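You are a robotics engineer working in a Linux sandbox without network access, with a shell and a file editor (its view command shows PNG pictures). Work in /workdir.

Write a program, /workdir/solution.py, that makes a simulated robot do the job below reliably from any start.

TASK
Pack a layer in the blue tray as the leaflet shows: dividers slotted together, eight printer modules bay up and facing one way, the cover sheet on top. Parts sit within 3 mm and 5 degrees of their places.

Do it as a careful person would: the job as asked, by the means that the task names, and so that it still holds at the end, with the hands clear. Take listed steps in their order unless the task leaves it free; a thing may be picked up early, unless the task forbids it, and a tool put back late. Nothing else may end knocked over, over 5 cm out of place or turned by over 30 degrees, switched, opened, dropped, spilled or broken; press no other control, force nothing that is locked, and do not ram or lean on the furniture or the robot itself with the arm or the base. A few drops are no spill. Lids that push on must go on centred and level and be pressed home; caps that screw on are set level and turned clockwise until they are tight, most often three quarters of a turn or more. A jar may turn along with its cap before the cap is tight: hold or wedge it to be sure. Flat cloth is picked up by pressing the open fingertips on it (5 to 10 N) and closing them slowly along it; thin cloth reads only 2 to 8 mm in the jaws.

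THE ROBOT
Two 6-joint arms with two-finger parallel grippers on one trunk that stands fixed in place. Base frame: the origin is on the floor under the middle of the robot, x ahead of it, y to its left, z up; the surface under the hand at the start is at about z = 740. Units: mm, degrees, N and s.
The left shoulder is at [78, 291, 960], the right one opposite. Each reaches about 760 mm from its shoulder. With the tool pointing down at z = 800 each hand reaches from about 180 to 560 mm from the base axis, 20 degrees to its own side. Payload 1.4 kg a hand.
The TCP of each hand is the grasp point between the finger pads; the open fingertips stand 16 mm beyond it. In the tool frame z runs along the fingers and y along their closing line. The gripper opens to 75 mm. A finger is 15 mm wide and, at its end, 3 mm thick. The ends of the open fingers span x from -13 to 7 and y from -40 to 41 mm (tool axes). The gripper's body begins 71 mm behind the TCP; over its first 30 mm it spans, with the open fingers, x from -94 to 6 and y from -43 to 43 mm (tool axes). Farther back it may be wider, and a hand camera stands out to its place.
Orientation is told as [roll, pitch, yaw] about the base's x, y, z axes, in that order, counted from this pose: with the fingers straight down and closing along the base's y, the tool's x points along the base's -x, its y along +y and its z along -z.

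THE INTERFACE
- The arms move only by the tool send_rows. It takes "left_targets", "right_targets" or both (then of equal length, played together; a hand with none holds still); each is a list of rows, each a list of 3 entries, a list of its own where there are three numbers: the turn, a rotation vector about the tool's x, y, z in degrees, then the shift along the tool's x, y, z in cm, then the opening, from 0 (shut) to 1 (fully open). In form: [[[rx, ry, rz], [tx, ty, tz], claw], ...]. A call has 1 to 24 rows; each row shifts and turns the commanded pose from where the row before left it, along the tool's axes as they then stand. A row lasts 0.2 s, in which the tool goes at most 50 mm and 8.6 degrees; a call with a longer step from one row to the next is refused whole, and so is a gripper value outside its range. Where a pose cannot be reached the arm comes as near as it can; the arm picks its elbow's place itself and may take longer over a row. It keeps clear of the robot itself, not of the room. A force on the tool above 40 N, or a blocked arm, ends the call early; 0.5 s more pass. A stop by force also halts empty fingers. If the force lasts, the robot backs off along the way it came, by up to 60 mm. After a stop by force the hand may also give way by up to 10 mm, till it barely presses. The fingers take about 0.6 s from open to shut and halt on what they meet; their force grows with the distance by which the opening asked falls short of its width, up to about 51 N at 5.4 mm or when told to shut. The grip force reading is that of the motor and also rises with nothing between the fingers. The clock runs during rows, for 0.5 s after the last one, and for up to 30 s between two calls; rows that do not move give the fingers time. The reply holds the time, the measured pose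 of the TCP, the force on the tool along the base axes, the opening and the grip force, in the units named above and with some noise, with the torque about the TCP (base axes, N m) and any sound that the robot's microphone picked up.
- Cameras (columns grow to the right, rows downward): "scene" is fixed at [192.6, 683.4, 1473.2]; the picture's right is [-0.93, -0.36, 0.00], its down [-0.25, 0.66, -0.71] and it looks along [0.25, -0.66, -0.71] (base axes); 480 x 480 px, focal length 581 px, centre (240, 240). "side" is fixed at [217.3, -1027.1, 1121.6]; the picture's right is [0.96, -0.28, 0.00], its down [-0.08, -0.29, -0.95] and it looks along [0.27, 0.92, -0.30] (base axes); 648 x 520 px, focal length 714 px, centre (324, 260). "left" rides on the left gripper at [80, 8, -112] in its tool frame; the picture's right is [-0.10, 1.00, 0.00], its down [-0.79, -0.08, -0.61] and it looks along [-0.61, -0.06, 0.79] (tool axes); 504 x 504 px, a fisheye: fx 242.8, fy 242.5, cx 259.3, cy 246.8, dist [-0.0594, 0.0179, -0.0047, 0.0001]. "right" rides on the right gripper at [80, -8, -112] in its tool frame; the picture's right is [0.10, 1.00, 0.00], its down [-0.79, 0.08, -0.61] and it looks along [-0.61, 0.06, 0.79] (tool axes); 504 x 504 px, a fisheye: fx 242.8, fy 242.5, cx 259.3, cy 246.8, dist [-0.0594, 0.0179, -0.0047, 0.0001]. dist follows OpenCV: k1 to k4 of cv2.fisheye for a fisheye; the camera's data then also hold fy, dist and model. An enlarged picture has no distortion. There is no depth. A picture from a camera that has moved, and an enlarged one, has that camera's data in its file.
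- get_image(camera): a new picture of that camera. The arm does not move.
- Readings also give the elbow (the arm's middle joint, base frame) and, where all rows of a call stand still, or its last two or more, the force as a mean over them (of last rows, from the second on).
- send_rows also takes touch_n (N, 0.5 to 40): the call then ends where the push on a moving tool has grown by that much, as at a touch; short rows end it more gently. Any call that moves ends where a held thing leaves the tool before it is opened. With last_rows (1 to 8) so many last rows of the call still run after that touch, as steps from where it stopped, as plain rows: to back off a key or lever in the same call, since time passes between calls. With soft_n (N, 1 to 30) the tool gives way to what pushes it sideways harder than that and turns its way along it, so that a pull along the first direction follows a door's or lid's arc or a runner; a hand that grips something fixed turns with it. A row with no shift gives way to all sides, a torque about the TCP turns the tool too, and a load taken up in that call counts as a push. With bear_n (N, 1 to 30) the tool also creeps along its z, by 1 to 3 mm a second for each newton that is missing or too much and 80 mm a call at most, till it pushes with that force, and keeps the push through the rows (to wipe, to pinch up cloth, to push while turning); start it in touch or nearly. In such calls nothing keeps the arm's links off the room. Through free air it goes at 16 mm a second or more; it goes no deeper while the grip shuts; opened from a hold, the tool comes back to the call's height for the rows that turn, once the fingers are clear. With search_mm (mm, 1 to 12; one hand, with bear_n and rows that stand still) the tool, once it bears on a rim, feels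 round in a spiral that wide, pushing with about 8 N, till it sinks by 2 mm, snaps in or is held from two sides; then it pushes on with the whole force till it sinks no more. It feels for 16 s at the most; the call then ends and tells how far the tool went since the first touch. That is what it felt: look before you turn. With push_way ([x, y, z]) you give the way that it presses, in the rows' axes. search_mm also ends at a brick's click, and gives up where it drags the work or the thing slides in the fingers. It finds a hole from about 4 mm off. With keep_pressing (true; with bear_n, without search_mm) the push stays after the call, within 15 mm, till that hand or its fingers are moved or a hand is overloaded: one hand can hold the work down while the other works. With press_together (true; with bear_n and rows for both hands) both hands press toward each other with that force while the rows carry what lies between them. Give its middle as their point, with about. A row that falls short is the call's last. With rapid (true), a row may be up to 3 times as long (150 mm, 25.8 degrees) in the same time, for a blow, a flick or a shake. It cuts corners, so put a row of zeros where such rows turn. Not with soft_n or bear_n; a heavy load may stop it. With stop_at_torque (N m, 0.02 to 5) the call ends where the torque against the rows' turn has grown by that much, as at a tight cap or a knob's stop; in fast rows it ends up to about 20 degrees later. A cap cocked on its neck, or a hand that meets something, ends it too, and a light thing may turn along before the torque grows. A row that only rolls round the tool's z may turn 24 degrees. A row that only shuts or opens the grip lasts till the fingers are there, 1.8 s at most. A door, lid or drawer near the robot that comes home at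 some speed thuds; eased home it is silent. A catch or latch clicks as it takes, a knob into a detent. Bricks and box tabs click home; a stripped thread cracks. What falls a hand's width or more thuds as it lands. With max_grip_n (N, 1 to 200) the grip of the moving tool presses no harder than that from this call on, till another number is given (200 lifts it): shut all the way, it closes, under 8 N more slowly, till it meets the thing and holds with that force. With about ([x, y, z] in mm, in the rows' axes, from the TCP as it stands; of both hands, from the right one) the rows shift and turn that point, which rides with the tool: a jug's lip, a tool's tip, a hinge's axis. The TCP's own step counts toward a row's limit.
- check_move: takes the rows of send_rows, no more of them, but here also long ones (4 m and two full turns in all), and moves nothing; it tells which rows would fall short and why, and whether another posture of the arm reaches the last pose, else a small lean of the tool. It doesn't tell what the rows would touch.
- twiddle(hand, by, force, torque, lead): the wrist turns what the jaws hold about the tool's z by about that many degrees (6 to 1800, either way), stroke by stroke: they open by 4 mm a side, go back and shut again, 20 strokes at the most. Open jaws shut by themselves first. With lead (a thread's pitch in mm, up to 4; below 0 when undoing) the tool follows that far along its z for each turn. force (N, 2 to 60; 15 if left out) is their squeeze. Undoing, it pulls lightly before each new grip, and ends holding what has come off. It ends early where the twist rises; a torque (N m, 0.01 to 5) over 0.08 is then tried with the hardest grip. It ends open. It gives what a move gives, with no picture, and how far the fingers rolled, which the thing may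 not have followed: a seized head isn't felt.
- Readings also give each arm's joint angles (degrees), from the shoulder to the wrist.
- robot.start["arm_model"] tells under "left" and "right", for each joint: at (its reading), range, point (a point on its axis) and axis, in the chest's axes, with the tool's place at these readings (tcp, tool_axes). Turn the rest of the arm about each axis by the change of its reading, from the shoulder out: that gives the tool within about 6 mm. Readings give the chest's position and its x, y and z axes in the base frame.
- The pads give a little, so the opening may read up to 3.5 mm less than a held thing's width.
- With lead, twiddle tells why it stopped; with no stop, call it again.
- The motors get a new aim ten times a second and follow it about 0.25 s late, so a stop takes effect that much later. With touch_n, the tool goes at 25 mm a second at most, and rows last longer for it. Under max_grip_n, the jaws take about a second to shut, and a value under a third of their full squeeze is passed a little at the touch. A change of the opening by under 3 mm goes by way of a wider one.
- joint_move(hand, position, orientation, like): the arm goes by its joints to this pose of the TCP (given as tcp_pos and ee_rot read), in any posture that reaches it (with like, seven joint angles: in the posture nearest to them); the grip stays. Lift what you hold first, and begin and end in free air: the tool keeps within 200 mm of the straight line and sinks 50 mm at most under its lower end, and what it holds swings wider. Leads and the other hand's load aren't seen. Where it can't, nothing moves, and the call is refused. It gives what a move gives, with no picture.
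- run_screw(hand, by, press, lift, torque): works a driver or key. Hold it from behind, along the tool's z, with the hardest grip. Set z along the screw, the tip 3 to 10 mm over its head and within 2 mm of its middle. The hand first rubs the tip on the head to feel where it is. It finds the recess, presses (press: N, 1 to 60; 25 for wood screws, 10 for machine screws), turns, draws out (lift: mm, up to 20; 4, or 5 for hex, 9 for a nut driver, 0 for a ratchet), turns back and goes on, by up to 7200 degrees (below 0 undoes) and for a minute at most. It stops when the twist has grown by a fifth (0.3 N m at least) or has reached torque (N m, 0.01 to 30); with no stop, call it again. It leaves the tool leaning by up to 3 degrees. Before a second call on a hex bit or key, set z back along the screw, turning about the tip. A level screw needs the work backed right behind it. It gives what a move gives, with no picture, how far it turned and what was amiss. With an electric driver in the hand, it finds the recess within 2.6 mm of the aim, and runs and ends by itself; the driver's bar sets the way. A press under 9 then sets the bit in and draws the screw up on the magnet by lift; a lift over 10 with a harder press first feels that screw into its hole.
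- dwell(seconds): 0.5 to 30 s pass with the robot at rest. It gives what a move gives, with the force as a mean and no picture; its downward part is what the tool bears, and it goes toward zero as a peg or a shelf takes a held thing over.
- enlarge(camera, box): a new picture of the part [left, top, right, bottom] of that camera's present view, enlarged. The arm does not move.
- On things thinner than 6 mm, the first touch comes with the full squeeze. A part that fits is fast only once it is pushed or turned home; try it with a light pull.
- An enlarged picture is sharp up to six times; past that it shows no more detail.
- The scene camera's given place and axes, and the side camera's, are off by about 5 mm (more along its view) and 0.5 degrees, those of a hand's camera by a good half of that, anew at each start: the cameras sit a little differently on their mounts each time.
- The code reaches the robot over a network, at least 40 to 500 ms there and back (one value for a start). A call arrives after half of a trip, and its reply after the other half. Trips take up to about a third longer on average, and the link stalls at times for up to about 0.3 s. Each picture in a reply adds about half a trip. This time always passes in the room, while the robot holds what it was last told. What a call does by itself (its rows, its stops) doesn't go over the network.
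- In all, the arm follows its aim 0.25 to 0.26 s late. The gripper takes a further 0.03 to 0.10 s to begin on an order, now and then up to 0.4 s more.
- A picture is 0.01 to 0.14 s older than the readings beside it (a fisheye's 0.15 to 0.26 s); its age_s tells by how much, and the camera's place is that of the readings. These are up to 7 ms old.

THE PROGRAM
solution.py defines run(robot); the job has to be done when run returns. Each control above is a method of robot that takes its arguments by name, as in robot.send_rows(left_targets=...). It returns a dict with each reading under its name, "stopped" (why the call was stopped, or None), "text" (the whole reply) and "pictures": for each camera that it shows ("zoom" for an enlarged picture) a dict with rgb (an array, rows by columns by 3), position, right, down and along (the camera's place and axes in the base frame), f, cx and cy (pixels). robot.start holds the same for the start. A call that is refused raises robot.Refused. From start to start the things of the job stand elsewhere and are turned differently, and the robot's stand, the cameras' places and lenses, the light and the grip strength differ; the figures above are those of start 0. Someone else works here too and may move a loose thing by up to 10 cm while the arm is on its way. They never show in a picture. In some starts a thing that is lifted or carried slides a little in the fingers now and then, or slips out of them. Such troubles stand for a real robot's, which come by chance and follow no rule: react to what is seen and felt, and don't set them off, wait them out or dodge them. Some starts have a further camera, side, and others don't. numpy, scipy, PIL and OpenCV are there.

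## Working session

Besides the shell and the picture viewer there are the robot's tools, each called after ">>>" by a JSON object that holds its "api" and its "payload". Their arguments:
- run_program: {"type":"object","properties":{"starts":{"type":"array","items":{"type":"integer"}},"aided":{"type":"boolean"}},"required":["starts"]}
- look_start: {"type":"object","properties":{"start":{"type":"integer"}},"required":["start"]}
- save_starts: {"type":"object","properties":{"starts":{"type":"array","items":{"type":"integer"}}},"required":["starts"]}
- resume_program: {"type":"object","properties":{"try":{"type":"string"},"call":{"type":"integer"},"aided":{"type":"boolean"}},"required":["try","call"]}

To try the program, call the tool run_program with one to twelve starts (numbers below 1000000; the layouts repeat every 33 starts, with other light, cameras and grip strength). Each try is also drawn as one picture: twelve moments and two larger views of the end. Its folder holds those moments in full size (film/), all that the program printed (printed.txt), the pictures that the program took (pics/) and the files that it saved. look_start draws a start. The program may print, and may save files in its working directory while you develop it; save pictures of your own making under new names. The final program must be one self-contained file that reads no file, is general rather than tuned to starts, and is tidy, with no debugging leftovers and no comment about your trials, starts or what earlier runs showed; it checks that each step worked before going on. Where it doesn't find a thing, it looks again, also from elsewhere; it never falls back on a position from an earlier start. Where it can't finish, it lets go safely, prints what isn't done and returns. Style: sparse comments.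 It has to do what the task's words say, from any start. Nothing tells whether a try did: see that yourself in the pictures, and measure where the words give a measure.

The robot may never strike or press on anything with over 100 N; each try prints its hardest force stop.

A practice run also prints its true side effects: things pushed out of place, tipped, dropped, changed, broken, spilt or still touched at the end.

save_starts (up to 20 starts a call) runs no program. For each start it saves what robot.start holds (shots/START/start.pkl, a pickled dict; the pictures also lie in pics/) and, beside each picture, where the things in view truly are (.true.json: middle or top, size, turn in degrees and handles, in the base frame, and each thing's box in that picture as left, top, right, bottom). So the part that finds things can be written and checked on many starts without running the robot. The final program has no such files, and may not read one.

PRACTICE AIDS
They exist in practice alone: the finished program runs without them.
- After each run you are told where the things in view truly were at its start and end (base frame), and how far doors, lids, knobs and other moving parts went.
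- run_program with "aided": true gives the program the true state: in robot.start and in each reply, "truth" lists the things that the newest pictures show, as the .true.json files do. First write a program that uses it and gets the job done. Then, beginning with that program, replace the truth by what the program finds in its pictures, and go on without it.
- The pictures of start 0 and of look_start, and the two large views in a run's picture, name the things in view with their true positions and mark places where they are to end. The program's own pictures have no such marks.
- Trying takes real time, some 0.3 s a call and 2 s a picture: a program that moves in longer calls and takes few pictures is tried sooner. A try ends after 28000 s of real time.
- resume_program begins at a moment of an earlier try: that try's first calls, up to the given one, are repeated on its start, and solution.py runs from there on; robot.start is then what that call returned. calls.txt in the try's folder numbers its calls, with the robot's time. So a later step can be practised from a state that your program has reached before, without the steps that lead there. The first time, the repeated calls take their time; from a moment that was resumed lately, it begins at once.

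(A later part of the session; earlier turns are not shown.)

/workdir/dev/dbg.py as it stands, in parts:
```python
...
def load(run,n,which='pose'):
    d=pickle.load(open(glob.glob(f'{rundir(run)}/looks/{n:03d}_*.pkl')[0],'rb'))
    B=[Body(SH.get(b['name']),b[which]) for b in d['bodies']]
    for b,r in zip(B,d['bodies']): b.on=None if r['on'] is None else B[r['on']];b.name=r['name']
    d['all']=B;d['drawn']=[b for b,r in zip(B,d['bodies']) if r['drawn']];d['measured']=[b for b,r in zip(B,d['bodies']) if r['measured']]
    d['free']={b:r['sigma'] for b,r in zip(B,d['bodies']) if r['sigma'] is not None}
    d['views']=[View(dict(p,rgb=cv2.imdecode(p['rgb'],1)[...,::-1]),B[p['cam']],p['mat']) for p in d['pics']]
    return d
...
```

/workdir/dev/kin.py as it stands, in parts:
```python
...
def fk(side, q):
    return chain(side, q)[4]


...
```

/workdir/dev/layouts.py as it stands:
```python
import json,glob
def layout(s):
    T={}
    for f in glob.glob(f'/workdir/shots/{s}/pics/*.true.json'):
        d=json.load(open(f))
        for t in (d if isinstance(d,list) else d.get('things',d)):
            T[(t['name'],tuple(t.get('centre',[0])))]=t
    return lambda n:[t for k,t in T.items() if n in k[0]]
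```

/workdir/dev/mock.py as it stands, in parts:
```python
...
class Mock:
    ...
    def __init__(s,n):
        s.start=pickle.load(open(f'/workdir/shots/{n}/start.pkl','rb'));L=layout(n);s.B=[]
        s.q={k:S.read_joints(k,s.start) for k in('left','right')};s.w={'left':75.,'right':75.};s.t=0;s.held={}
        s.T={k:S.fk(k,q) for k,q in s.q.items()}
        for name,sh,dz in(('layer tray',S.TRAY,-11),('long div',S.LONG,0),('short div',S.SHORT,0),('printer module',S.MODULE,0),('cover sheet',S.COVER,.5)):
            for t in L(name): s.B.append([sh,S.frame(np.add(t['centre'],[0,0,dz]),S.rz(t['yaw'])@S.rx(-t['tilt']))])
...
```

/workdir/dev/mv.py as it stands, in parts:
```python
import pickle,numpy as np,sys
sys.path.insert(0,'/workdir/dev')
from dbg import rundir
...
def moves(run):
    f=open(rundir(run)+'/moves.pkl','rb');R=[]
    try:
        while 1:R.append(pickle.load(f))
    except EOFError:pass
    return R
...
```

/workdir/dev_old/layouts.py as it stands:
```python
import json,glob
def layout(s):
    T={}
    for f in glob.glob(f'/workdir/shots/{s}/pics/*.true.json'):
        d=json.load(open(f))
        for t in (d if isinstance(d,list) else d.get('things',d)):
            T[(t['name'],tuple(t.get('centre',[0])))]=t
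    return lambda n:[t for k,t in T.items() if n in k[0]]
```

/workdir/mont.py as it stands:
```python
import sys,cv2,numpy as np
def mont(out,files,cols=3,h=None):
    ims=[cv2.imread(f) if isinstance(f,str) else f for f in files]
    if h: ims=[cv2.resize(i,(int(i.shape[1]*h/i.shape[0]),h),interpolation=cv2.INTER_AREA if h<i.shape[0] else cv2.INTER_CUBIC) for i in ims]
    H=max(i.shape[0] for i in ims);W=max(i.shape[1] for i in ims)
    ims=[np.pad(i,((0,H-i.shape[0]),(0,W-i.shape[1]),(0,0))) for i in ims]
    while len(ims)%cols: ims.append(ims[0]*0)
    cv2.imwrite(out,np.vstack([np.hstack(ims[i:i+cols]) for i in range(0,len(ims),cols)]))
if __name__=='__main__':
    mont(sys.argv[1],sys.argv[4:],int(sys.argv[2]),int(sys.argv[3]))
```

```bash
cd /workdir && cat > dev/t.py <<'E'
import sys;sys.path.insert(0,'/workdir/dev')
from layouts import layout
from kin import *
np.set_printoptions(precision=0,suppress=True,linewidth=200)
import collections
names=collections.Counter()
for s in range(33):
    L=layout(s)
    for t in L(''): names[t['name']]+=1
    tr=L('layer tray')[0]
    ms=[t for t in L('printer module') if t['centre'][1]>-300]
    d=sorted([(int(np.hypot(t['centre'][0]-60,t['centre'][1]-300)),int(t['centre'][0]),int(t['centre'][1]),int(t['yaw']),t['tilt']) for t in ms])
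    near=min(np.hypot(*np.subtract(a['centre'],b['centre'])[:2]) for a in ms for b in ms if a is not b)
    print(s,len(ms),'tray',[int(v) for v in tr['centre'][:2]],int(tr['yaw']),'far',d[-2:],'near',d[0],'minx',min(x[1] for x in d),'gap',int(near),'tilts',[x[4] for x in d if x[4]])
print(names)
E
python dev/t.py
```

```text
0 8 tray [477, -142] 96 far [(548, 607, 341, 75, 0), (691, 733, 141, 114, 0)] near (203, 241, 207, 35, 23) minx 241 gap 108 tilts [23, 22]
1 8 tray [484, -74] -97 far [(575, 633, 356, -103, 20), (665, 712, 169, 173, 0)] near (254, 306, 364, 107, 7) minx 275 gap 88 tilts [7, 7, 20]
2 8 tray [406, -286] -93 far [(532, 544, 78, 162, 3), (544, 479, -48, 82, 7)] near (257, 186, 76, -80, 0) minx 186 gap 108 tilts [3, 7]
3 8 tray [597, -109] 97 far [(662, 720, 357, -18, 0), (696, 746, 178, -120, 0)] near (285, 341, 348, 70, 26) minx 341 gap 117 tilts [26, 21, 27, 3]
4 8 tray [470, -78] -85 far [(440, 492, 387, -110, 0), (573, 625, 201, -33, 26)] near (171, 226, 344, 89, 26) minx 226 gap 88 tilts [26, 26]
5 8 tray [531, -193] 92 far [(573, 632, 342, -19, 26), (599, 649, 189, 14, 7)] near (292, 351, 267, -89, 0) minx 351 gap 92 tilts [22, 26, 7]
6 8 tray [580, -295] -88 far [(693, 648, -67, 74, 6), (714, 744, 95, 11, 0)] near (315, 362, 209, 12, 0) minx 344 gap 106 tilts [6]
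7 8 tray [531, -115] -97 far [(556, 596, 152, -91, 7), (647, 707, 308, 122, 0)] near (231, 288, 260, 17, 22) minx 288 gap 86 tilts [22, 26, 7]
8 8 tray [474, -207] -88 far [(541, 531, 33, -93, 0), (636, 661, 89, 133, 0)] near (314, 357, 197, 95, 3) minx 263 gap 88 tilts [3]
9 8 tray [544, -192] -90 far [(572, 581, 62, 90, 9), (665, 720, 216, 60, 0)] near (281, 290, 138, -112, 0) minx 290 gap 88 tilts [27, 9]
10 8 tray [606, -109] -101 far [(620, 667, 170, -180, 8), (708, 768, 282, -1, 0)] near (293, 352, 268, -174, 7) minx 346 gap 97 tilts [7, 26, 8]
11 8 tray [480, -314] 86 far [(650, 635, -4, 148, 0), (659, 696, 124, 73, 0)] near (318, 256, 49, 10, 0) minx 256 gap 119 tilts [3, 3]
12 8 tray [521, -237] -99 far [(577, 636, 252, 102, 0), (693, 706, 49, 118, 0)] near (332, 386, 234, 134, 0) minx 318 gap 88 tilts []
13 8 tray [477, -126] 92 far [(571, 610, 144, -29, 3), (711, 758, 164, 175, 0)] near (169, 225, 261, 98, 26) minx 225 gap 97 tilts [26, 3]
14 8 tray [409, -57] -90 far [(568, 615, 175, 164, 0), (588, 648, 288, -166, 0)] near (178, 230, 356, -123, 3) minx 223 gap 95 tilts [3, 20]
15 8 tray [581, -266] -91 far [(692, 746, 207, 96, 0), (741, 753, 37, 55, 0)] near (381, 366, 72, -116, 0) minx 356 gap 100 tilts [6]
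16 8 tray [482, -254] -87 far [(551, 536, 21, -93, 0), (554, 585, 121, -87, 26)] near (269, 324, 247, -175, 0) minx 272 gap 87 tilts [26]
17 8 tray [608, -263] 97 far [(585, 611, 102, -52, 0), (712, 744, 99, 168, 0)] near (326, 355, 159, 177, 8) minx 355 gap 88 tilts [8, 4]
18 8 tray [488, -141] -108 far [(501, 546, 178, -86, 0), (596, 651, 216, -117, 0)] near (214, 274, 295, 167, 3) minx 256 gap 108 tilts [3]
19 8 tray [504, -300] -85 far [(647, 621, -23, -158, 20), (740, 759, 57, 127, 0)] near (303, 346, 199, -171, 0) minx 304 gap 112 tilts [27, 20]
20 8 tray [470, -110] -90 far [(542, 601, 335, 102, 0), (632, 684, 197, -137, 0)] near (217, 252, 197, 164, 20) minx 250 gap 116 tilts [20, 3, 23]
21 8 tray [417, -77] -93 far [(466, 513, 190, 126, 0), (553, 613, 328, 109, 0)] near (187, 242, 345, -83, 4) minx 215 gap 102 tilts [4]
22 8 tray [431, -206] -76 far [(414, 474, 323, -171, 0), (524, 550, 114, 165, 3)] near (167, 227, 295, 126, 0) minx 215 gap 88 tilts [3]
23 8 tray [479, -150] -78 far [(507, 525, 96, 93, 21), (527, 584, 239, -24, 23)] near (240, 295, 350, -110, 0) minx 295 gap 79 tilts [21, 23]
24 8 tray [462, -116] -82 far [(435, 491, 365, 26, 0), (643, 689, 164, -145, 0)] near (179, 239, 289, -68, 4) minx 239 gap 97 tilts [4]
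25 8 tray [450, -280] -90 far [(552, 583, 123, 56, 22), (590, 535, -50, 72, 7)] near (279, 285, 135, 149, 0) minx 285 gap 87 tilts [22, 7]
26 8 tray [480, -84] 97 far [(542, 601, 335, 55, 3), (647, 705, 238, -166, 0)] near (227, 239, 159, 152, 23) minx 239 gap 116 tilts [23, 6, 3]
27 8 tray [529, -292] -97 far [(596, 582, 12, 101, 0), (747, 758, 32, -51, 0)] near (356, 375, 134, -112, 3) minx 302 gap 87 tilts [3, 10, 20]
28 8 tray [550, -178] -91 far [(634, 655, 79, 113, 0), (638, 697, 262, 178, 0)] near (294, 350, 247, -87, 3) minx 350 gap 103 tilts [3, 22]
29 8 tray [514, -168] -77 far [(539, 575, 138, 169, 6), (603, 663, 332, -37, 0)] near (185, 230, 227, 126, 27) minx 230 gap 97 tilts [27, 23, 26, 5, 6]
30 8 tray [560, -128] -87 far [(654, 712, 355, -47, 0), (717, 766, 171, -36, 0)] near (282, 342, 311, -11, 26) minx 342 gap 84 tilts [26, 7]
31 8 tray [421, -251] -85 far [(514, 549, 140, -63, 27), (533, 500, -2, -165, 0)] near (169, 216, 233, 166, 0) minx 190 gap 108 tilts [5, 27, 21, 27]
32 8 tray [518, -78] -96 far [(498, 546, 413, 104, 0), (565, 624, 263, -3, 21)] near (335, 303, 68, 80, 0) minx 303 gap 88 tilts [21]
Counter({'finished printer module': 264, 'short divider': 99, 'blue layer tray': 33, 'long divider': 33, 'cover sheet': 33, 'divider rack': 22, 'feed card': 21, 'power lead': 10, 'sheet rest': 5, 'network lead': 5, 'power plug': 2, 'red keypad box': 1})
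```

```bash
cd /workdir && cat > dev/t.py <<'E'
import sys;sys.path.insert(0,'/workdir/dev');sys.path.insert(0,'/workdir')
import pickle
from vis import *
from mont import mont
ims=[]
for s,k in ((32,'left'),(3,'left'),(30,'left'),(27,'left'),(32,'side'),(3,'side')):
    p=pickle.load(open(f'shots/{s}/start.pkl','rb'))['pictures'][k]
    ims.append(p['rgb'][...,::-1].copy())
mont('m.png',ims,3,520)
E
python dev/t.py
```

```text
(no output)
```

View /workdir/m.png

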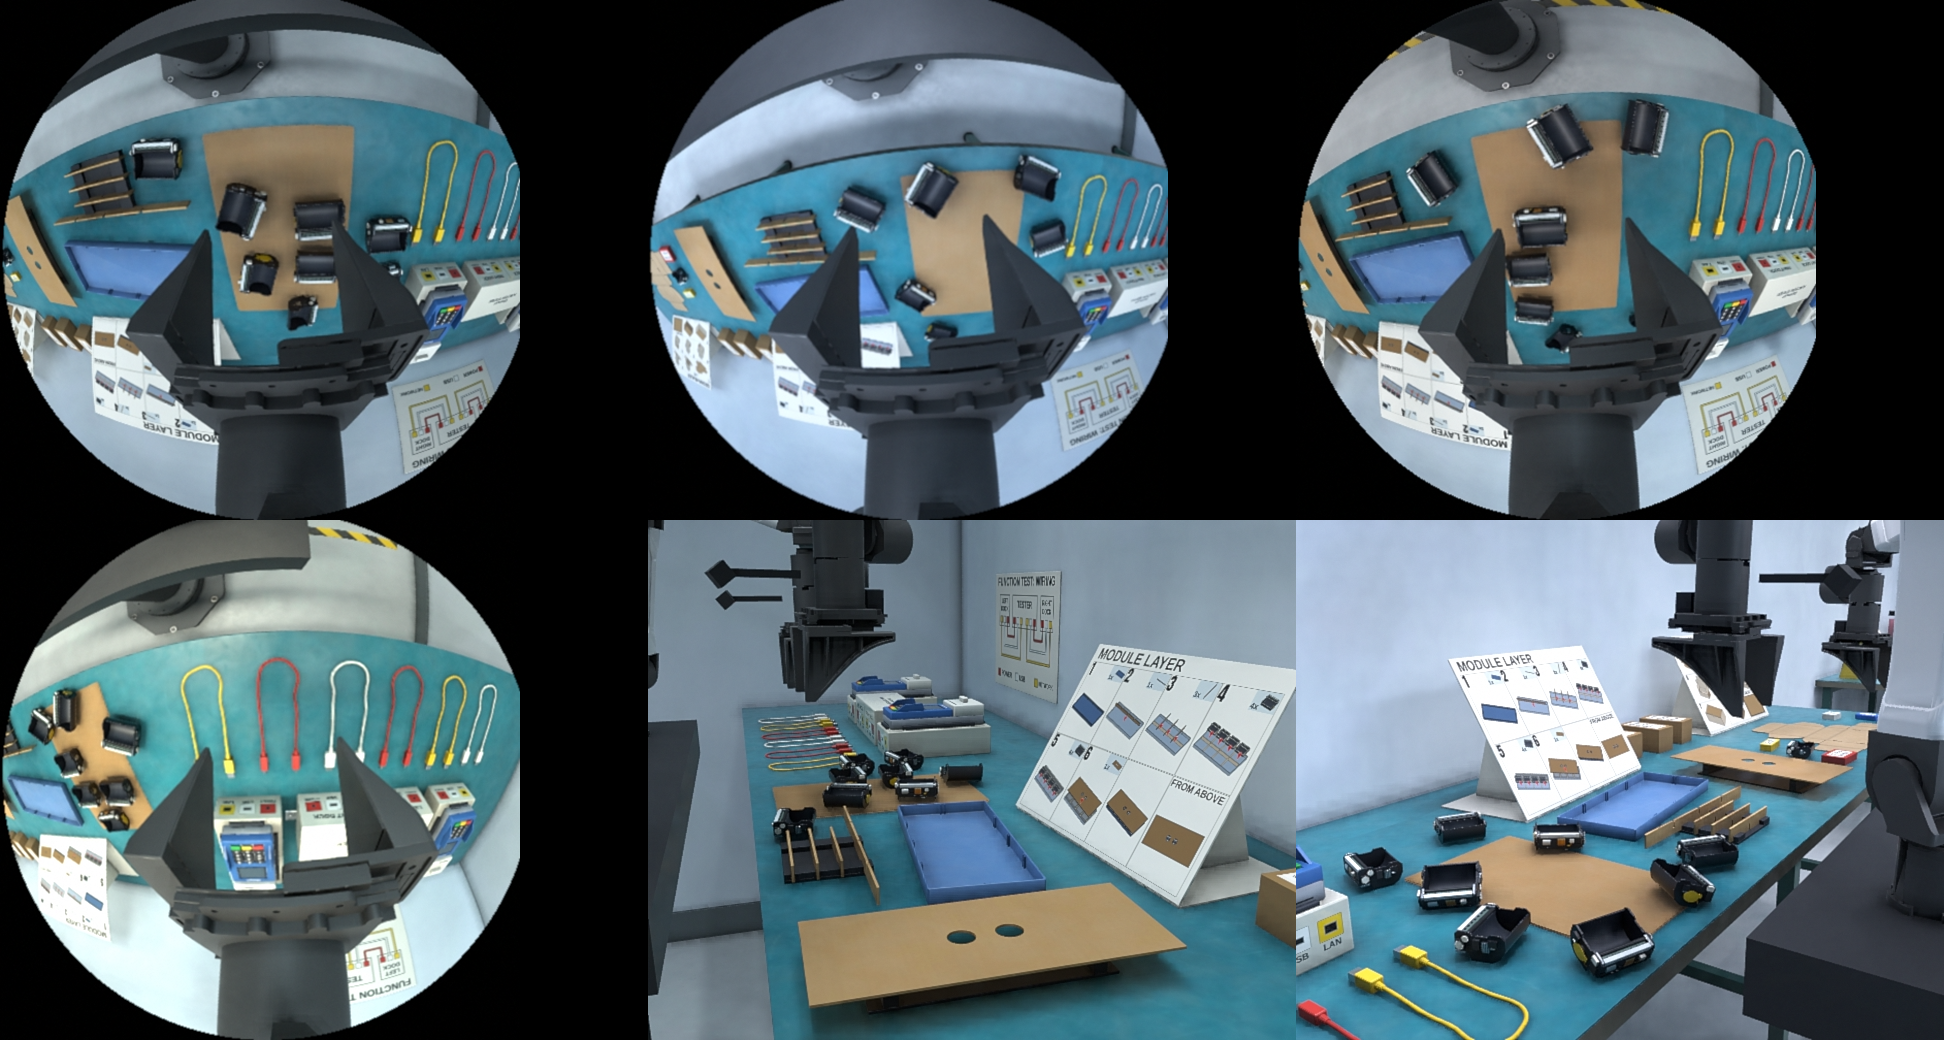

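```bash
cd /workdir && grep -nE 'plan|shove|gripped|look .* (strip|rack)|merit' -A1 runs/018_start2/log.txt | cut -c1-200 | head -70; cat runs/018_start2/printed.txt | head
```

```text
38:[43 85] look 16 rack 
39-      RACK [0. 0. 0.]/54 moved [-3.11  1.37  0.   -0.   -0.    0.08] sd [0.56 0.49 0.   0.   0.   0.17] 
--
44:[43 85] merit 0.75 vs truth [ 4.46 -2.14  0.  ] yaw 0.1 tilt 0
45:[43 85] divider plan (23.4, 0, 5, 0, 180, 180)
46:[46 94] look 17 strip 
47-      LONG [0.03 1.   0.21]/449 moved [-0.88  0.83  0.    0.   -0.   -0.16] sd [3.22 1.48 0.   0.   0.   0.3 ] 
--
49:[49 97] look 18 strip 
50-      LONG [0.02 0.99 0.18]/390 moved [-0.33 -0.2   0.    0.   -0.   -0.09] sd [1.78 1.21 0.   0.   0.   0.28] 
--
52:[51 100] gripped 2.4 [-0.92 -0.08 -0.02  0.29 -0.03 -0.17]
53-[56 110] look 19 over 
--
206:[127 179] divider plan (21.383849940089895, -22, -5, 0, 180, 0)
207:[132 192] look 41 strip 
208-      SHORT [1.   1.   0.46]/159 moved [ 4.32  0.93  0.    0.   -0.    0.09] sd [1.7  1.5  0.   0.   0.   0.32] 
--
210:[135 195] look 42 strip 
211-      SHORT [0.34 0.99 0.11]/175 moved [-1.03  0.03  0.    0.   -0.   -0.17] sd [1.31 1.21 0.   0.   0.   0.29] 
--
213:[137 199] gripped 1.9 [ 0.03  0.31 -0.01  0.13  0.03 -0.01]
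214:[139 203] shoved 30
215-[143 213] look 43 over 
--
319:[189 257] divider plan (21.09, -22, -10, 0, 180, 0)
320:[194 269] look 59 strip 
321-      SHORT [0. 0. 0.]/198 moved [0. 0. 0. 0. 0. 0.] sd [5.  5.  0.  0.  0.  1.5] 
--
323:[197 272] look 60 strip 
324-      SHORT [0. 0. 0.]/160 moved [0. 0. 0. 0. 0. 0.] sd [2.  2.  0.  0.  0.  0.7] 
--
328:[201 278] gripped 0.1 [ 0.04 -0.39 -0.16  0.18 -0.32 -0.11]
L 0 L 0 L 2 [1. 1.] S 1 S 2 [1. 0.] TROUBLE a divider was missed
[ 0.  0. 15.]/0/0 [ 0.  0. 15.]/-91/0
```

```bash
cd /workdir && python dev/dbg.py 18_2 16 41 43 59 h=640 cols=2 every=1; sed -n 211,218p runs/018_start2/log.txt; python - <<'E'
import pickle,glob
for n in (41,43,59):
    d=pickle.load(open(glob.glob(f'/workdir/runs/018_start2/looks/{n:03d}_*')[0],'rb'))
    print(n,[(t['name'],t['centre'],t['yaw'],t['tilt']) for t in d['truth'] if 'divider' in t['name'] or 'tray' in t['name']])
E
```

```text
      SHORT [0.34 0.99 0.11]/175 moved [-1.03  0.03  0.    0.   -0.   -0.17] sd [1.31 1.21 0.   0.   0.   0.29] 
      PALM [0. 0. 0.]/0 moved [-0.59 -0.02  0.06  0.02 -0.02 -0.03] sd [1.24 1.2  1.85 0.31 0.4  0.28]
[137 199] gripped 1.9 [ 0.03  0.31 -0.01  0.13  0.03 -0.01]
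[139 203] shoved 30
[143 213] look 43 over 
      TRAY [0.95 1.   0.98]/212 moved [-1.1  -2.08  0.    0.   -0.    0.42] sd [1.6  1.51 0.   0.   0.   0.31] 
      PALM [0. 0. 0.]/0 moved [-0.06 -0.02  0.27 -0.15  0.27 -0.  ] sd [1.48 1.48 0.29 0.15 0.22 0.3 ] 
      SHORT [0.66 0.92 0.06]/51 moved [-0.01 -0.01 -0.    0.12 -0.   -0.  ] sd [0.1  0.15 0.1  0.26 0.1  0.17]
41 [('blue layer tray', [406.0, -286.0, 751.0], -93.0, 0), ('long divider', [406.0, -286.0, 755.0], -93.0, 0), ('short divider', [255.0, -266.0, 756.0], -84.0, 0), ('short divider', [226.0, -269.0, 756.0], -84.0, 0), ('short divider', [196.0, -273.0, 756.0], -84.0, 0), ('divider rack', [240.0, -268.0, 746.0], -84.0, 0)]
43 [('blue layer tray', [406.0, -286.0, 751.0], -93.0, 0), ('long divider', [406.0, -286.0, 755.0], -93.0, 0), ('short divider', [408.0, -288.0, 790.0], 176.0, 0), ('short divider', [236.0, -270.0, 756.0], -84.0, 0), ('short divider', [206.0, -273.0, 756.0], -84.0, 0), ('divider rack', [252.0, -268.0, 746.0], -84.0, 0)]
59 [('blue layer tray', [406.0, -286.0, 751.0], -93.0, 0), ('long divider', [406.0, -286.0, 755.0], -93.0, 0), ('short divider', [406.0, -286.0, 755.0], 176.0, 0), ('short divider', [236.0, -270.0, 756.0], -84.0, 0), ('short divider', [206.0, -273.0, 756.0], -84.0, 0), ('divider rack', [252.0, -268.0, 746.0], -84.0, 0)]
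```

View /workdir/m.png

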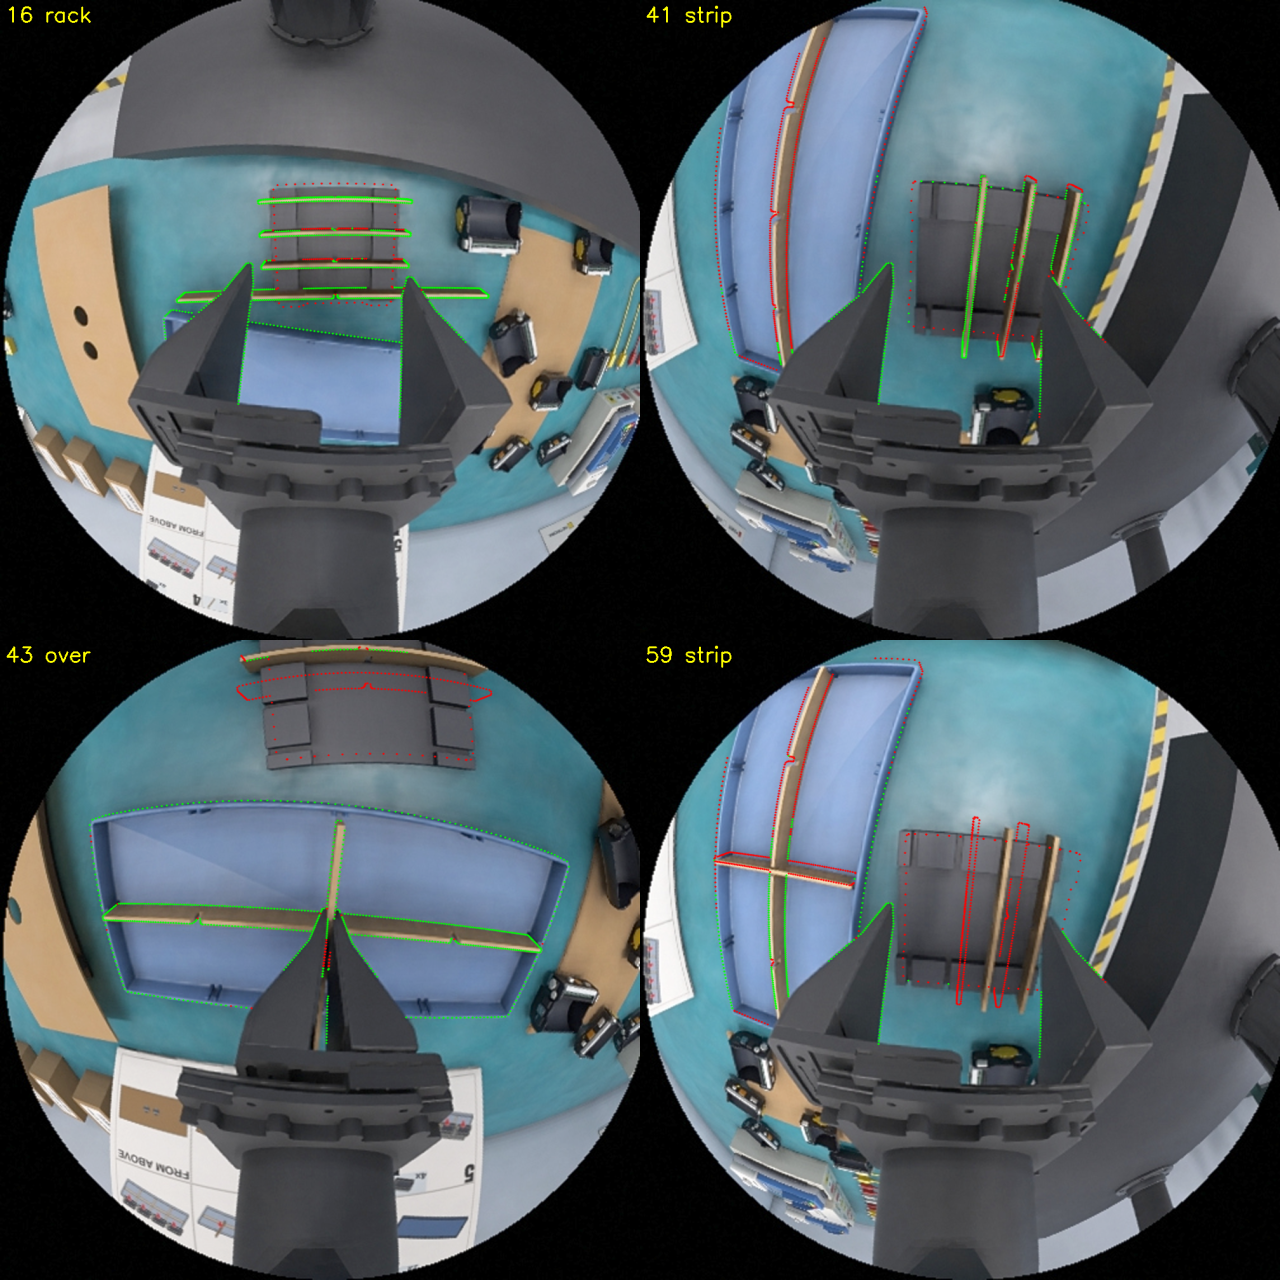

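```bash
cd /workdir && cat dev/mv.py; sed -n 135,143p runs/018_start2/calls.txt | cut -c1-400; cat > dev/t.py <<'E'
import sys;sys.path.insert(0,'/workdir/dev')
import pickle
from kin import *
np.set_printoptions(precision=2,suppress=True,linewidth=200)
f=open('/workdir/runs/018_start2/moves.pkl','rb');M=[]
while True:
    try: M.append(pickle.load(f))
    except EOFError: break
for i,(side,n,free,start,last,q,way,bias,fr) in enumerate(M):
    a,b,c=fk(side,start),fk(side,last),fk(side,q)
    if side=='right' and c[0,3]<300 and c[2,3]<800: print(i,n,free,a[:3,3],b[:3,3],c[:3,3],q-last)
E
python dev/t.py
```

```text
import pickle,numpy as np,sys
sys.path.insert(0,'/workdir/dev')
from dbg import rundir
np.set_printoptions(precision=1,suppress=True,linewidth=200)
def moves(run):
    f=open(rundir(run)+'/moves.pkl','rb');R=[]
    try:
        while 1:R.append(pickle.load(f))
    except EOFError:pass
    return R
if __name__=='__main__':
  for run in sys.argv[1:]:
    n=0
    for i,r in enumerate(moves(run)):
        if np.abs(r[4]-r[5]).max()>2 and n<4:
            print(run,i,r[0],r[1],r[3],'goal',r[4],'err',r[5]-r[4]);n+=1
135 195.5 s get_image
136 197.6 s send_rows
137 198.6 s send_rows
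138 201.5 s send_rows
139 203.3 s send_rows
140 204.9 s send_rows
141 208.7 s send_rows
142 213.4 s send_rows
143 213.5 s get_image
22 4 True [ 286.92 -263.6   829.94] [ 286.04 -263.97  789.53] [ 284.13 -265.27  789.98] [-0.16 -0.21  0.14  0.4  -0.03  0.03]
23 4 True [ 284.13 -265.27  789.98] [ 286.06 -264.71  771.75] [ 285.68 -264.02  771.87] [ 0.2  -0.21  0.25 -0.24 -0.01 -0.1 ]
24 3 False [ 285.91 -263.68  771.85] [ 285.88 -263.8   787.92] [ 286.62 -262.88  788.45] [ 0.16 -0.16  0.01 -0.12  0.02 -0.05]
60 4 True [ 263.23 -285.62  832.98] [ 257.53 -282.24  789.51] [ 256.46 -283.03  789.77] [-0.28 -0.27  0.17  0.16  0.21  0.12]
61 4 True [ 256.46 -283.03  789.77] [ 257.23 -283.75  771.48] [ 256.73 -284.19  771.52] [-0.02 -0.13  0.18 -0.1  -0.06 -0.01]
62 8 False [ 256.92 -284.25  771.6 ] [ 286.95 -284.02  771.34] [ 270.52 -286.26  771.36] [ 0.24  0.18  0.13  3.49  0.76 -0.69]
63 3 False [ 270.52 -286.26  771.36] [ 271.85 -286.03  787.37] [ 272.69 -284.88  787.99] [ 0.16 -0.16 -0.08  0.01  0.09 -0.03]
86 4 True [ 260.24 -288.47  831.25] [ 259.06 -289.15  788.8 ] [ 259.49 -288.89  789.05] [-0.06 -0.03 -0.11  0.08  0.1  -0.05]
87 4 True [ 259.49 -288.89  789.05] [ 258.72 -289.13  770.66] [ 257.41 -289.74  771.07] [-0.07 -0.33  0.29  0.05  0.06 -0.05]
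88 1 True [ 257.41 -289.74  771.07] [ 258.63 -289.25  770.91] [ 260.96 -287.64  771.02] [ 0.14 -0.01 -0.16 -0.39  0.01 -0.25]
89 1 True [ 260.96 -287.64  771.02] [ 258.55 -289.3   771.01] [ 259.12 -288.83  770.85] [ 0.15  0.03  0.04 -0.22 -0.1   0.1 ]
```

```bash
cd /workdir && grep -rn -A1 -E "^(head|lip|plate|sides|ends|bay|ears)" runs/*/printed.txt | cut -c1-230 | head -80
```

```text
runs/010_start0/printed.txt:2:ends err [ 0.82 -0.57  1.67  0.25  0.22 -0.07] width 69.8 force [3.5, -3.4, -1.1] 50.9
runs/010_start0/printed.txt-3-    lifted 69.8 0.8 [ 0.04 -0.29 -0.39 -0.21 -0.03 -0.16] vs plan [ 0.27 -1.3   0.62 -0.23 -0.09 -0.33]
runs/010_start0/printed.txt:4:ears err [ 0.15  0.46 -0.59 -0.02 -0.13 -0.08] width 0.0 force [-1.2, 0.7, 1.0] 39.5
runs/010_start0/printed.txt-5-    lifted 0.0 0.45 [  0.37  -1.72  -0.66 -16.21  -3.09   0.07] vs plan [  0.89  -0.2   -0.95 -10.05  -4.11  -0.01]
runs/010_start0/printed.txt:6:sides err [ 0.13  0.35  0.25 -0.1   0.22  0.18] width 55.7 force [-1.3, 1.3, -0.4] 50.8
runs/010_start0/printed.txt-7-    lifted 55.7 0.96 [ 0.02  0.    0.02 -0.12  0.02 -0.03] vs plan [ 0.56 -0.21 -1.62  0.07 -0.53  0.03]
runs/010_start0/printed.txt:8:sides the left arm was stopped: stopped in row 1 (left hand): the held thing left the tool; the commanded pose is now the measured one
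runs/010_start0/printed.txt-9-Traceback (most recent call last):
--
runs/010_start5/printed.txt:2:ends err [ 0.69  0.97  0.91  0.05  0.   -0.06] width 69.8 force [3.4, -2.1, -1.2] 56.9
runs/010_start5/printed.txt-3-    lifted 69.8 0.82 [ 0.05 -0.13 -0.26 -0.01  0.02 -0.1 ] vs plan [ 0.18 -0.39  0.4  -0.14  0.47 -0.05]
runs/010_start5/printed.txt:4:ears err [ 0.65 -1.19  0.54  0.33  0.07  0.05] width 69.8 force [-2.9, 1.8, -0.1] 56.8
runs/010_start5/printed.txt-5-    lifted 69.8 0.87 [-0.05 -0.13 -0.19 -0.22  0.74 -0.33] vs plan [ 0.22 -1.42 -0.84  0.16  0.47 -0.3 ]
runs/010_start5/printed.txt:6:sides err [ 2.02  1.47  0.98 -0.08  0.24 -0.08] width 56.3 force [-4.4, 0.3, -0.2] 56.4
runs/010_start5/printed.txt-7-    lifted 56.3 1.0 [ 0.07 -0.02 -0.09 -0.15 -0.03  0.01] vs plan [ 0.5  -0.1   0.11  0.4  -0.09 -0.33]
runs/010_start5/printed.txt:8:sidesdeep err [ 0.23  0.18 -0.1   0.07  0.05 -0.11] width 56.6 force [1.3, -0.1, -0.5] 56.8
runs/010_start5/printed.txt-9-    lifted 56.6 1.0 [ 0.07 -0.03 -0.04 -0.09 -0.03 -0.04] vs plan [ 0.    0.02 -1.14 -0.25 -0.2  -0.13]
runs/010_start5/printed.txt:10:sidesend err [ 0.11  0.38 -1.   -0.19  0.06  0.08] width 13.8 force [0.2, -0.8, -0.1] 57.4
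runs/010_start5/printed.txt-11-    lifted 13.8 0.14 [ 0.43 -0.58  0.01 -0.54  1.5  -2.17] vs plan [ 2.36  0.26 -0.01 -1.46 -0.82 -4.39]
runs/010_start5/printed.txt:12:bay err [  2.76   1.41 -13.6    0.09   0.1   -0.02] width 0.0 force [-5.4, 2.3, 7.7] 43.6
runs/010_start5/printed.txt:13:plate+ err [-1.32  0.86 -1.36 -0.46 -0.09 -0.16] width 3.6 force [-0.6, -0.6, -0.3] 57.6
runs/010_start5/printed.txt-14-    lifted 3.6 0.87 [-0.03 -0.1  -0.39  0.18 -0.03 -0.04] vs plan [-1.9  -0.76 -4.8   4.29  2.   -0.31]
runs/010_start5/printed.txt:15:plate- err [-0.04  1.02  0.05 -0.12 -0.19 -0.  ] width 3.4 force [2.9, -2.1, -1.6] 57.0
runs/010_start5/printed.txt-16-    lifted 3.4 0.86 [ 0.03  0.01 -0.05  0.12 -0.08  0.01] vs plan [ 1.74 -0.49 -0.86  0.22 -0.68  0.27]
runs/010_start5/printed.txt:17:lip err [ 0.3  -0.13 -0.73 -0.13  0.12 -0.09] width 1.6 force [-0.9, 0.3, -0.2] 57.5
runs/010_start5/printed.txt-18-    lifted 1.6 0.91 [ 0.01 -0.07  0.05 -0.72 -0.1   0.01] vs plan [-0.05  0.02 -1.82 -1.65  0.29  0.3 ]
runs/010_start5/printed.txt:19:head err [ 0.47 -0.24 -0.81 -0.06  0.03 -0.13] width 13.6 force [-1.3, 0.4, -0.6] 57.1
runs/010_start5/printed.txt-20-    lifted 13.6 0.97 [ 0.1  -0.17 -0.35 -0.51 -0.53  0.1 ] vs plan [-1.26 -1.69 -1.67 -2.38 -0.95 -0.04]
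```

```bash
cd /workdir && cat dev/mock.py
```

```text
"""Kinematic stand-in for the robot with ray-cast pictures; catches coding errors only."""
import sys,pickle,os;sys.path.insert(0,'/workdir/dev');sys.path.insert(0,'/workdir')
import numpy as np,cv2,importlib
import solution as S
from layouts import layout
COL=np.array([[61,120,133],[110,140,200],[45,45,48],[200,165,120],[230,230,230],[70,70,70]],np.float32)
class Refused(Exception):pass
class Mock:
    Refused=Refused
    def __init__(s,n):
        s.start=pickle.load(open(f'/workdir/shots/{n}/start.pkl','rb'));L=layout(n);s.B=[]
        s.q={k:S.read_joints(k,s.start) for k in('left','right')};s.w={'left':75.,'right':75.};s.t=0;s.held={}
        s.T={k:S.fk(k,q) for k,q in s.q.items()}
        for name,sh,dz in(('layer tray',S.TRAY,-11),('long div',S.LONG,0),('short div',S.SHORT,0),('printer module',S.MODULE,0),('cover sheet',S.COVER,.5)):
            for t in L(name): s.B.append([sh,S.frame(np.add(t['centre'],[0,0,dz]),S.rz(t['yaw'])@S.rx(-t['tilt']))])
    def true(s,k):
        q=s.q[k];return S.fk(k,q+np.hstack([np.eye(6),np.diag(S.gravity_torque(k,q)),np.zeros((6,12))])@S.MODEL_MEAN)
    def reply(s):
        r=dict(stopped=None,text='',clock=s.t,pictures={})
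        for k,q in s.q.items():
            T=S.fk(k,q);g=-1. if k=='left' else 1.
            r[k+'_tcp_pos']=T[:3,3];r[k+'_ee_rot']=S.Rotation.from_matrix(T[:3,:3]@S.DOWN).as_euler('xyz',degrees=True)
            r[k+'_joint angles']=[g*q[0],q[1],0,q[2],q[3],90-g*q[4],-g*q[5]];r[k+'_width']=s.w[k];r[k+'_force']=[0,0,0];r[k+'_grasp_force']=0
        return r
    def joint_move(s,hand,position,orientation):
        s.T[hand]=S.rpy_frame(position,orientation);return s.reply()
    def send_rows(s,**a):
        for k in('left','right'):
            for r,t,c in a.get(k+'_targets',[]):
                s.T[k]=s.T[k]@S.frame(np.array(t)*10,S.turn(r));aim=S.ik(k,s.T[k]);s.t+=.2
                if aim is None: print('mock: aim out of reach');continue
                s.q[k]=np.clip(s.q[k],aim-S.FRICTION,aim+S.FRICTION);H=s.true(k)
                if k in s.held:
                    b,G,w=s.held[k];b[1]=H@G
                    if c*75>w: del s.held[k]
                if k not in s.held:
                    w0,s.w[k]=s.w[k],c*75
                    if c*75<w0:
                        ys=np.arange(-w0/2,w0/2,.25);P=S.apply(H,[(x,y,z) for y in ys for x in(-4,4) for z in(8,15)])
                        for b in s.B:
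                            i=(b[0].distance(S.apply(S.inv(b[1]),P))<0).reshape(-1,4).any(1)
                            if i.any() and np.ptp(ys[i])+.25>c*75:
                                s.w[k]=np.ptp(ys[i])+.25;s.held[k]=(b,S.frame([0,-(ys[i].max()+ys[i].min())/2,0])@S.inv(H)@b[1],s.w[k]);break
        s.t+=.6;return s.reply()
    def render(s,k,pic):
        v=S.View(dict(pic,rgb=np.zeros((504,504,3))),None);g=np.stack(np.meshgrid(np.arange(504),np.arange(504)),-1).reshape(-1,2)
        C=S.inv(s.true(k)@S.MOUNTS[k]);P=[(sh,C@T) for sh,T in s.B]+[(S.FINGERS[i],C@s.true(j)@S.frame([0,i*s.w[j]/2,0])) for i in(-1,1) for j in s.q]
        m=S.cast_all(P,v.rays(g))[1];pic['rgb']=cv2.GaussianBlur(COL[m].reshape(504,504,3),(0,0),.8).astype(np.uint8);return pic
    def get_image(s,camera):
        r=s.reply();r['pictures'][camera]=s.render(camera,dict(s.start['pictures'][camera]));return r
    def enlarge(s,camera,box):
        p=s.start['pictures'][camera];v=S.View(p,None);d=v.rays(np.array([[box[0],(box[1]+box[3])/2],[box[2],(box[1]+box[3])/2]]));x=d[:,:2]/d[:,2:]
        f=504/(x[1,0]-x[0,0]);r=s.reply();r['pictures']['zoom']=s.render(camera,dict(f=f,cx=-x[0,0]*f,cy=252-x[:,1].mean()*f));return r
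if __name__=='__main__':
    d='/workdir/runs/mock_start'+sys.argv[1];os.system(f'rm -rf {d};mkdir -p {d}');os.chdir(d);m=Mock(int(sys.argv[1]));S.run(m);print('time',m.t)
```

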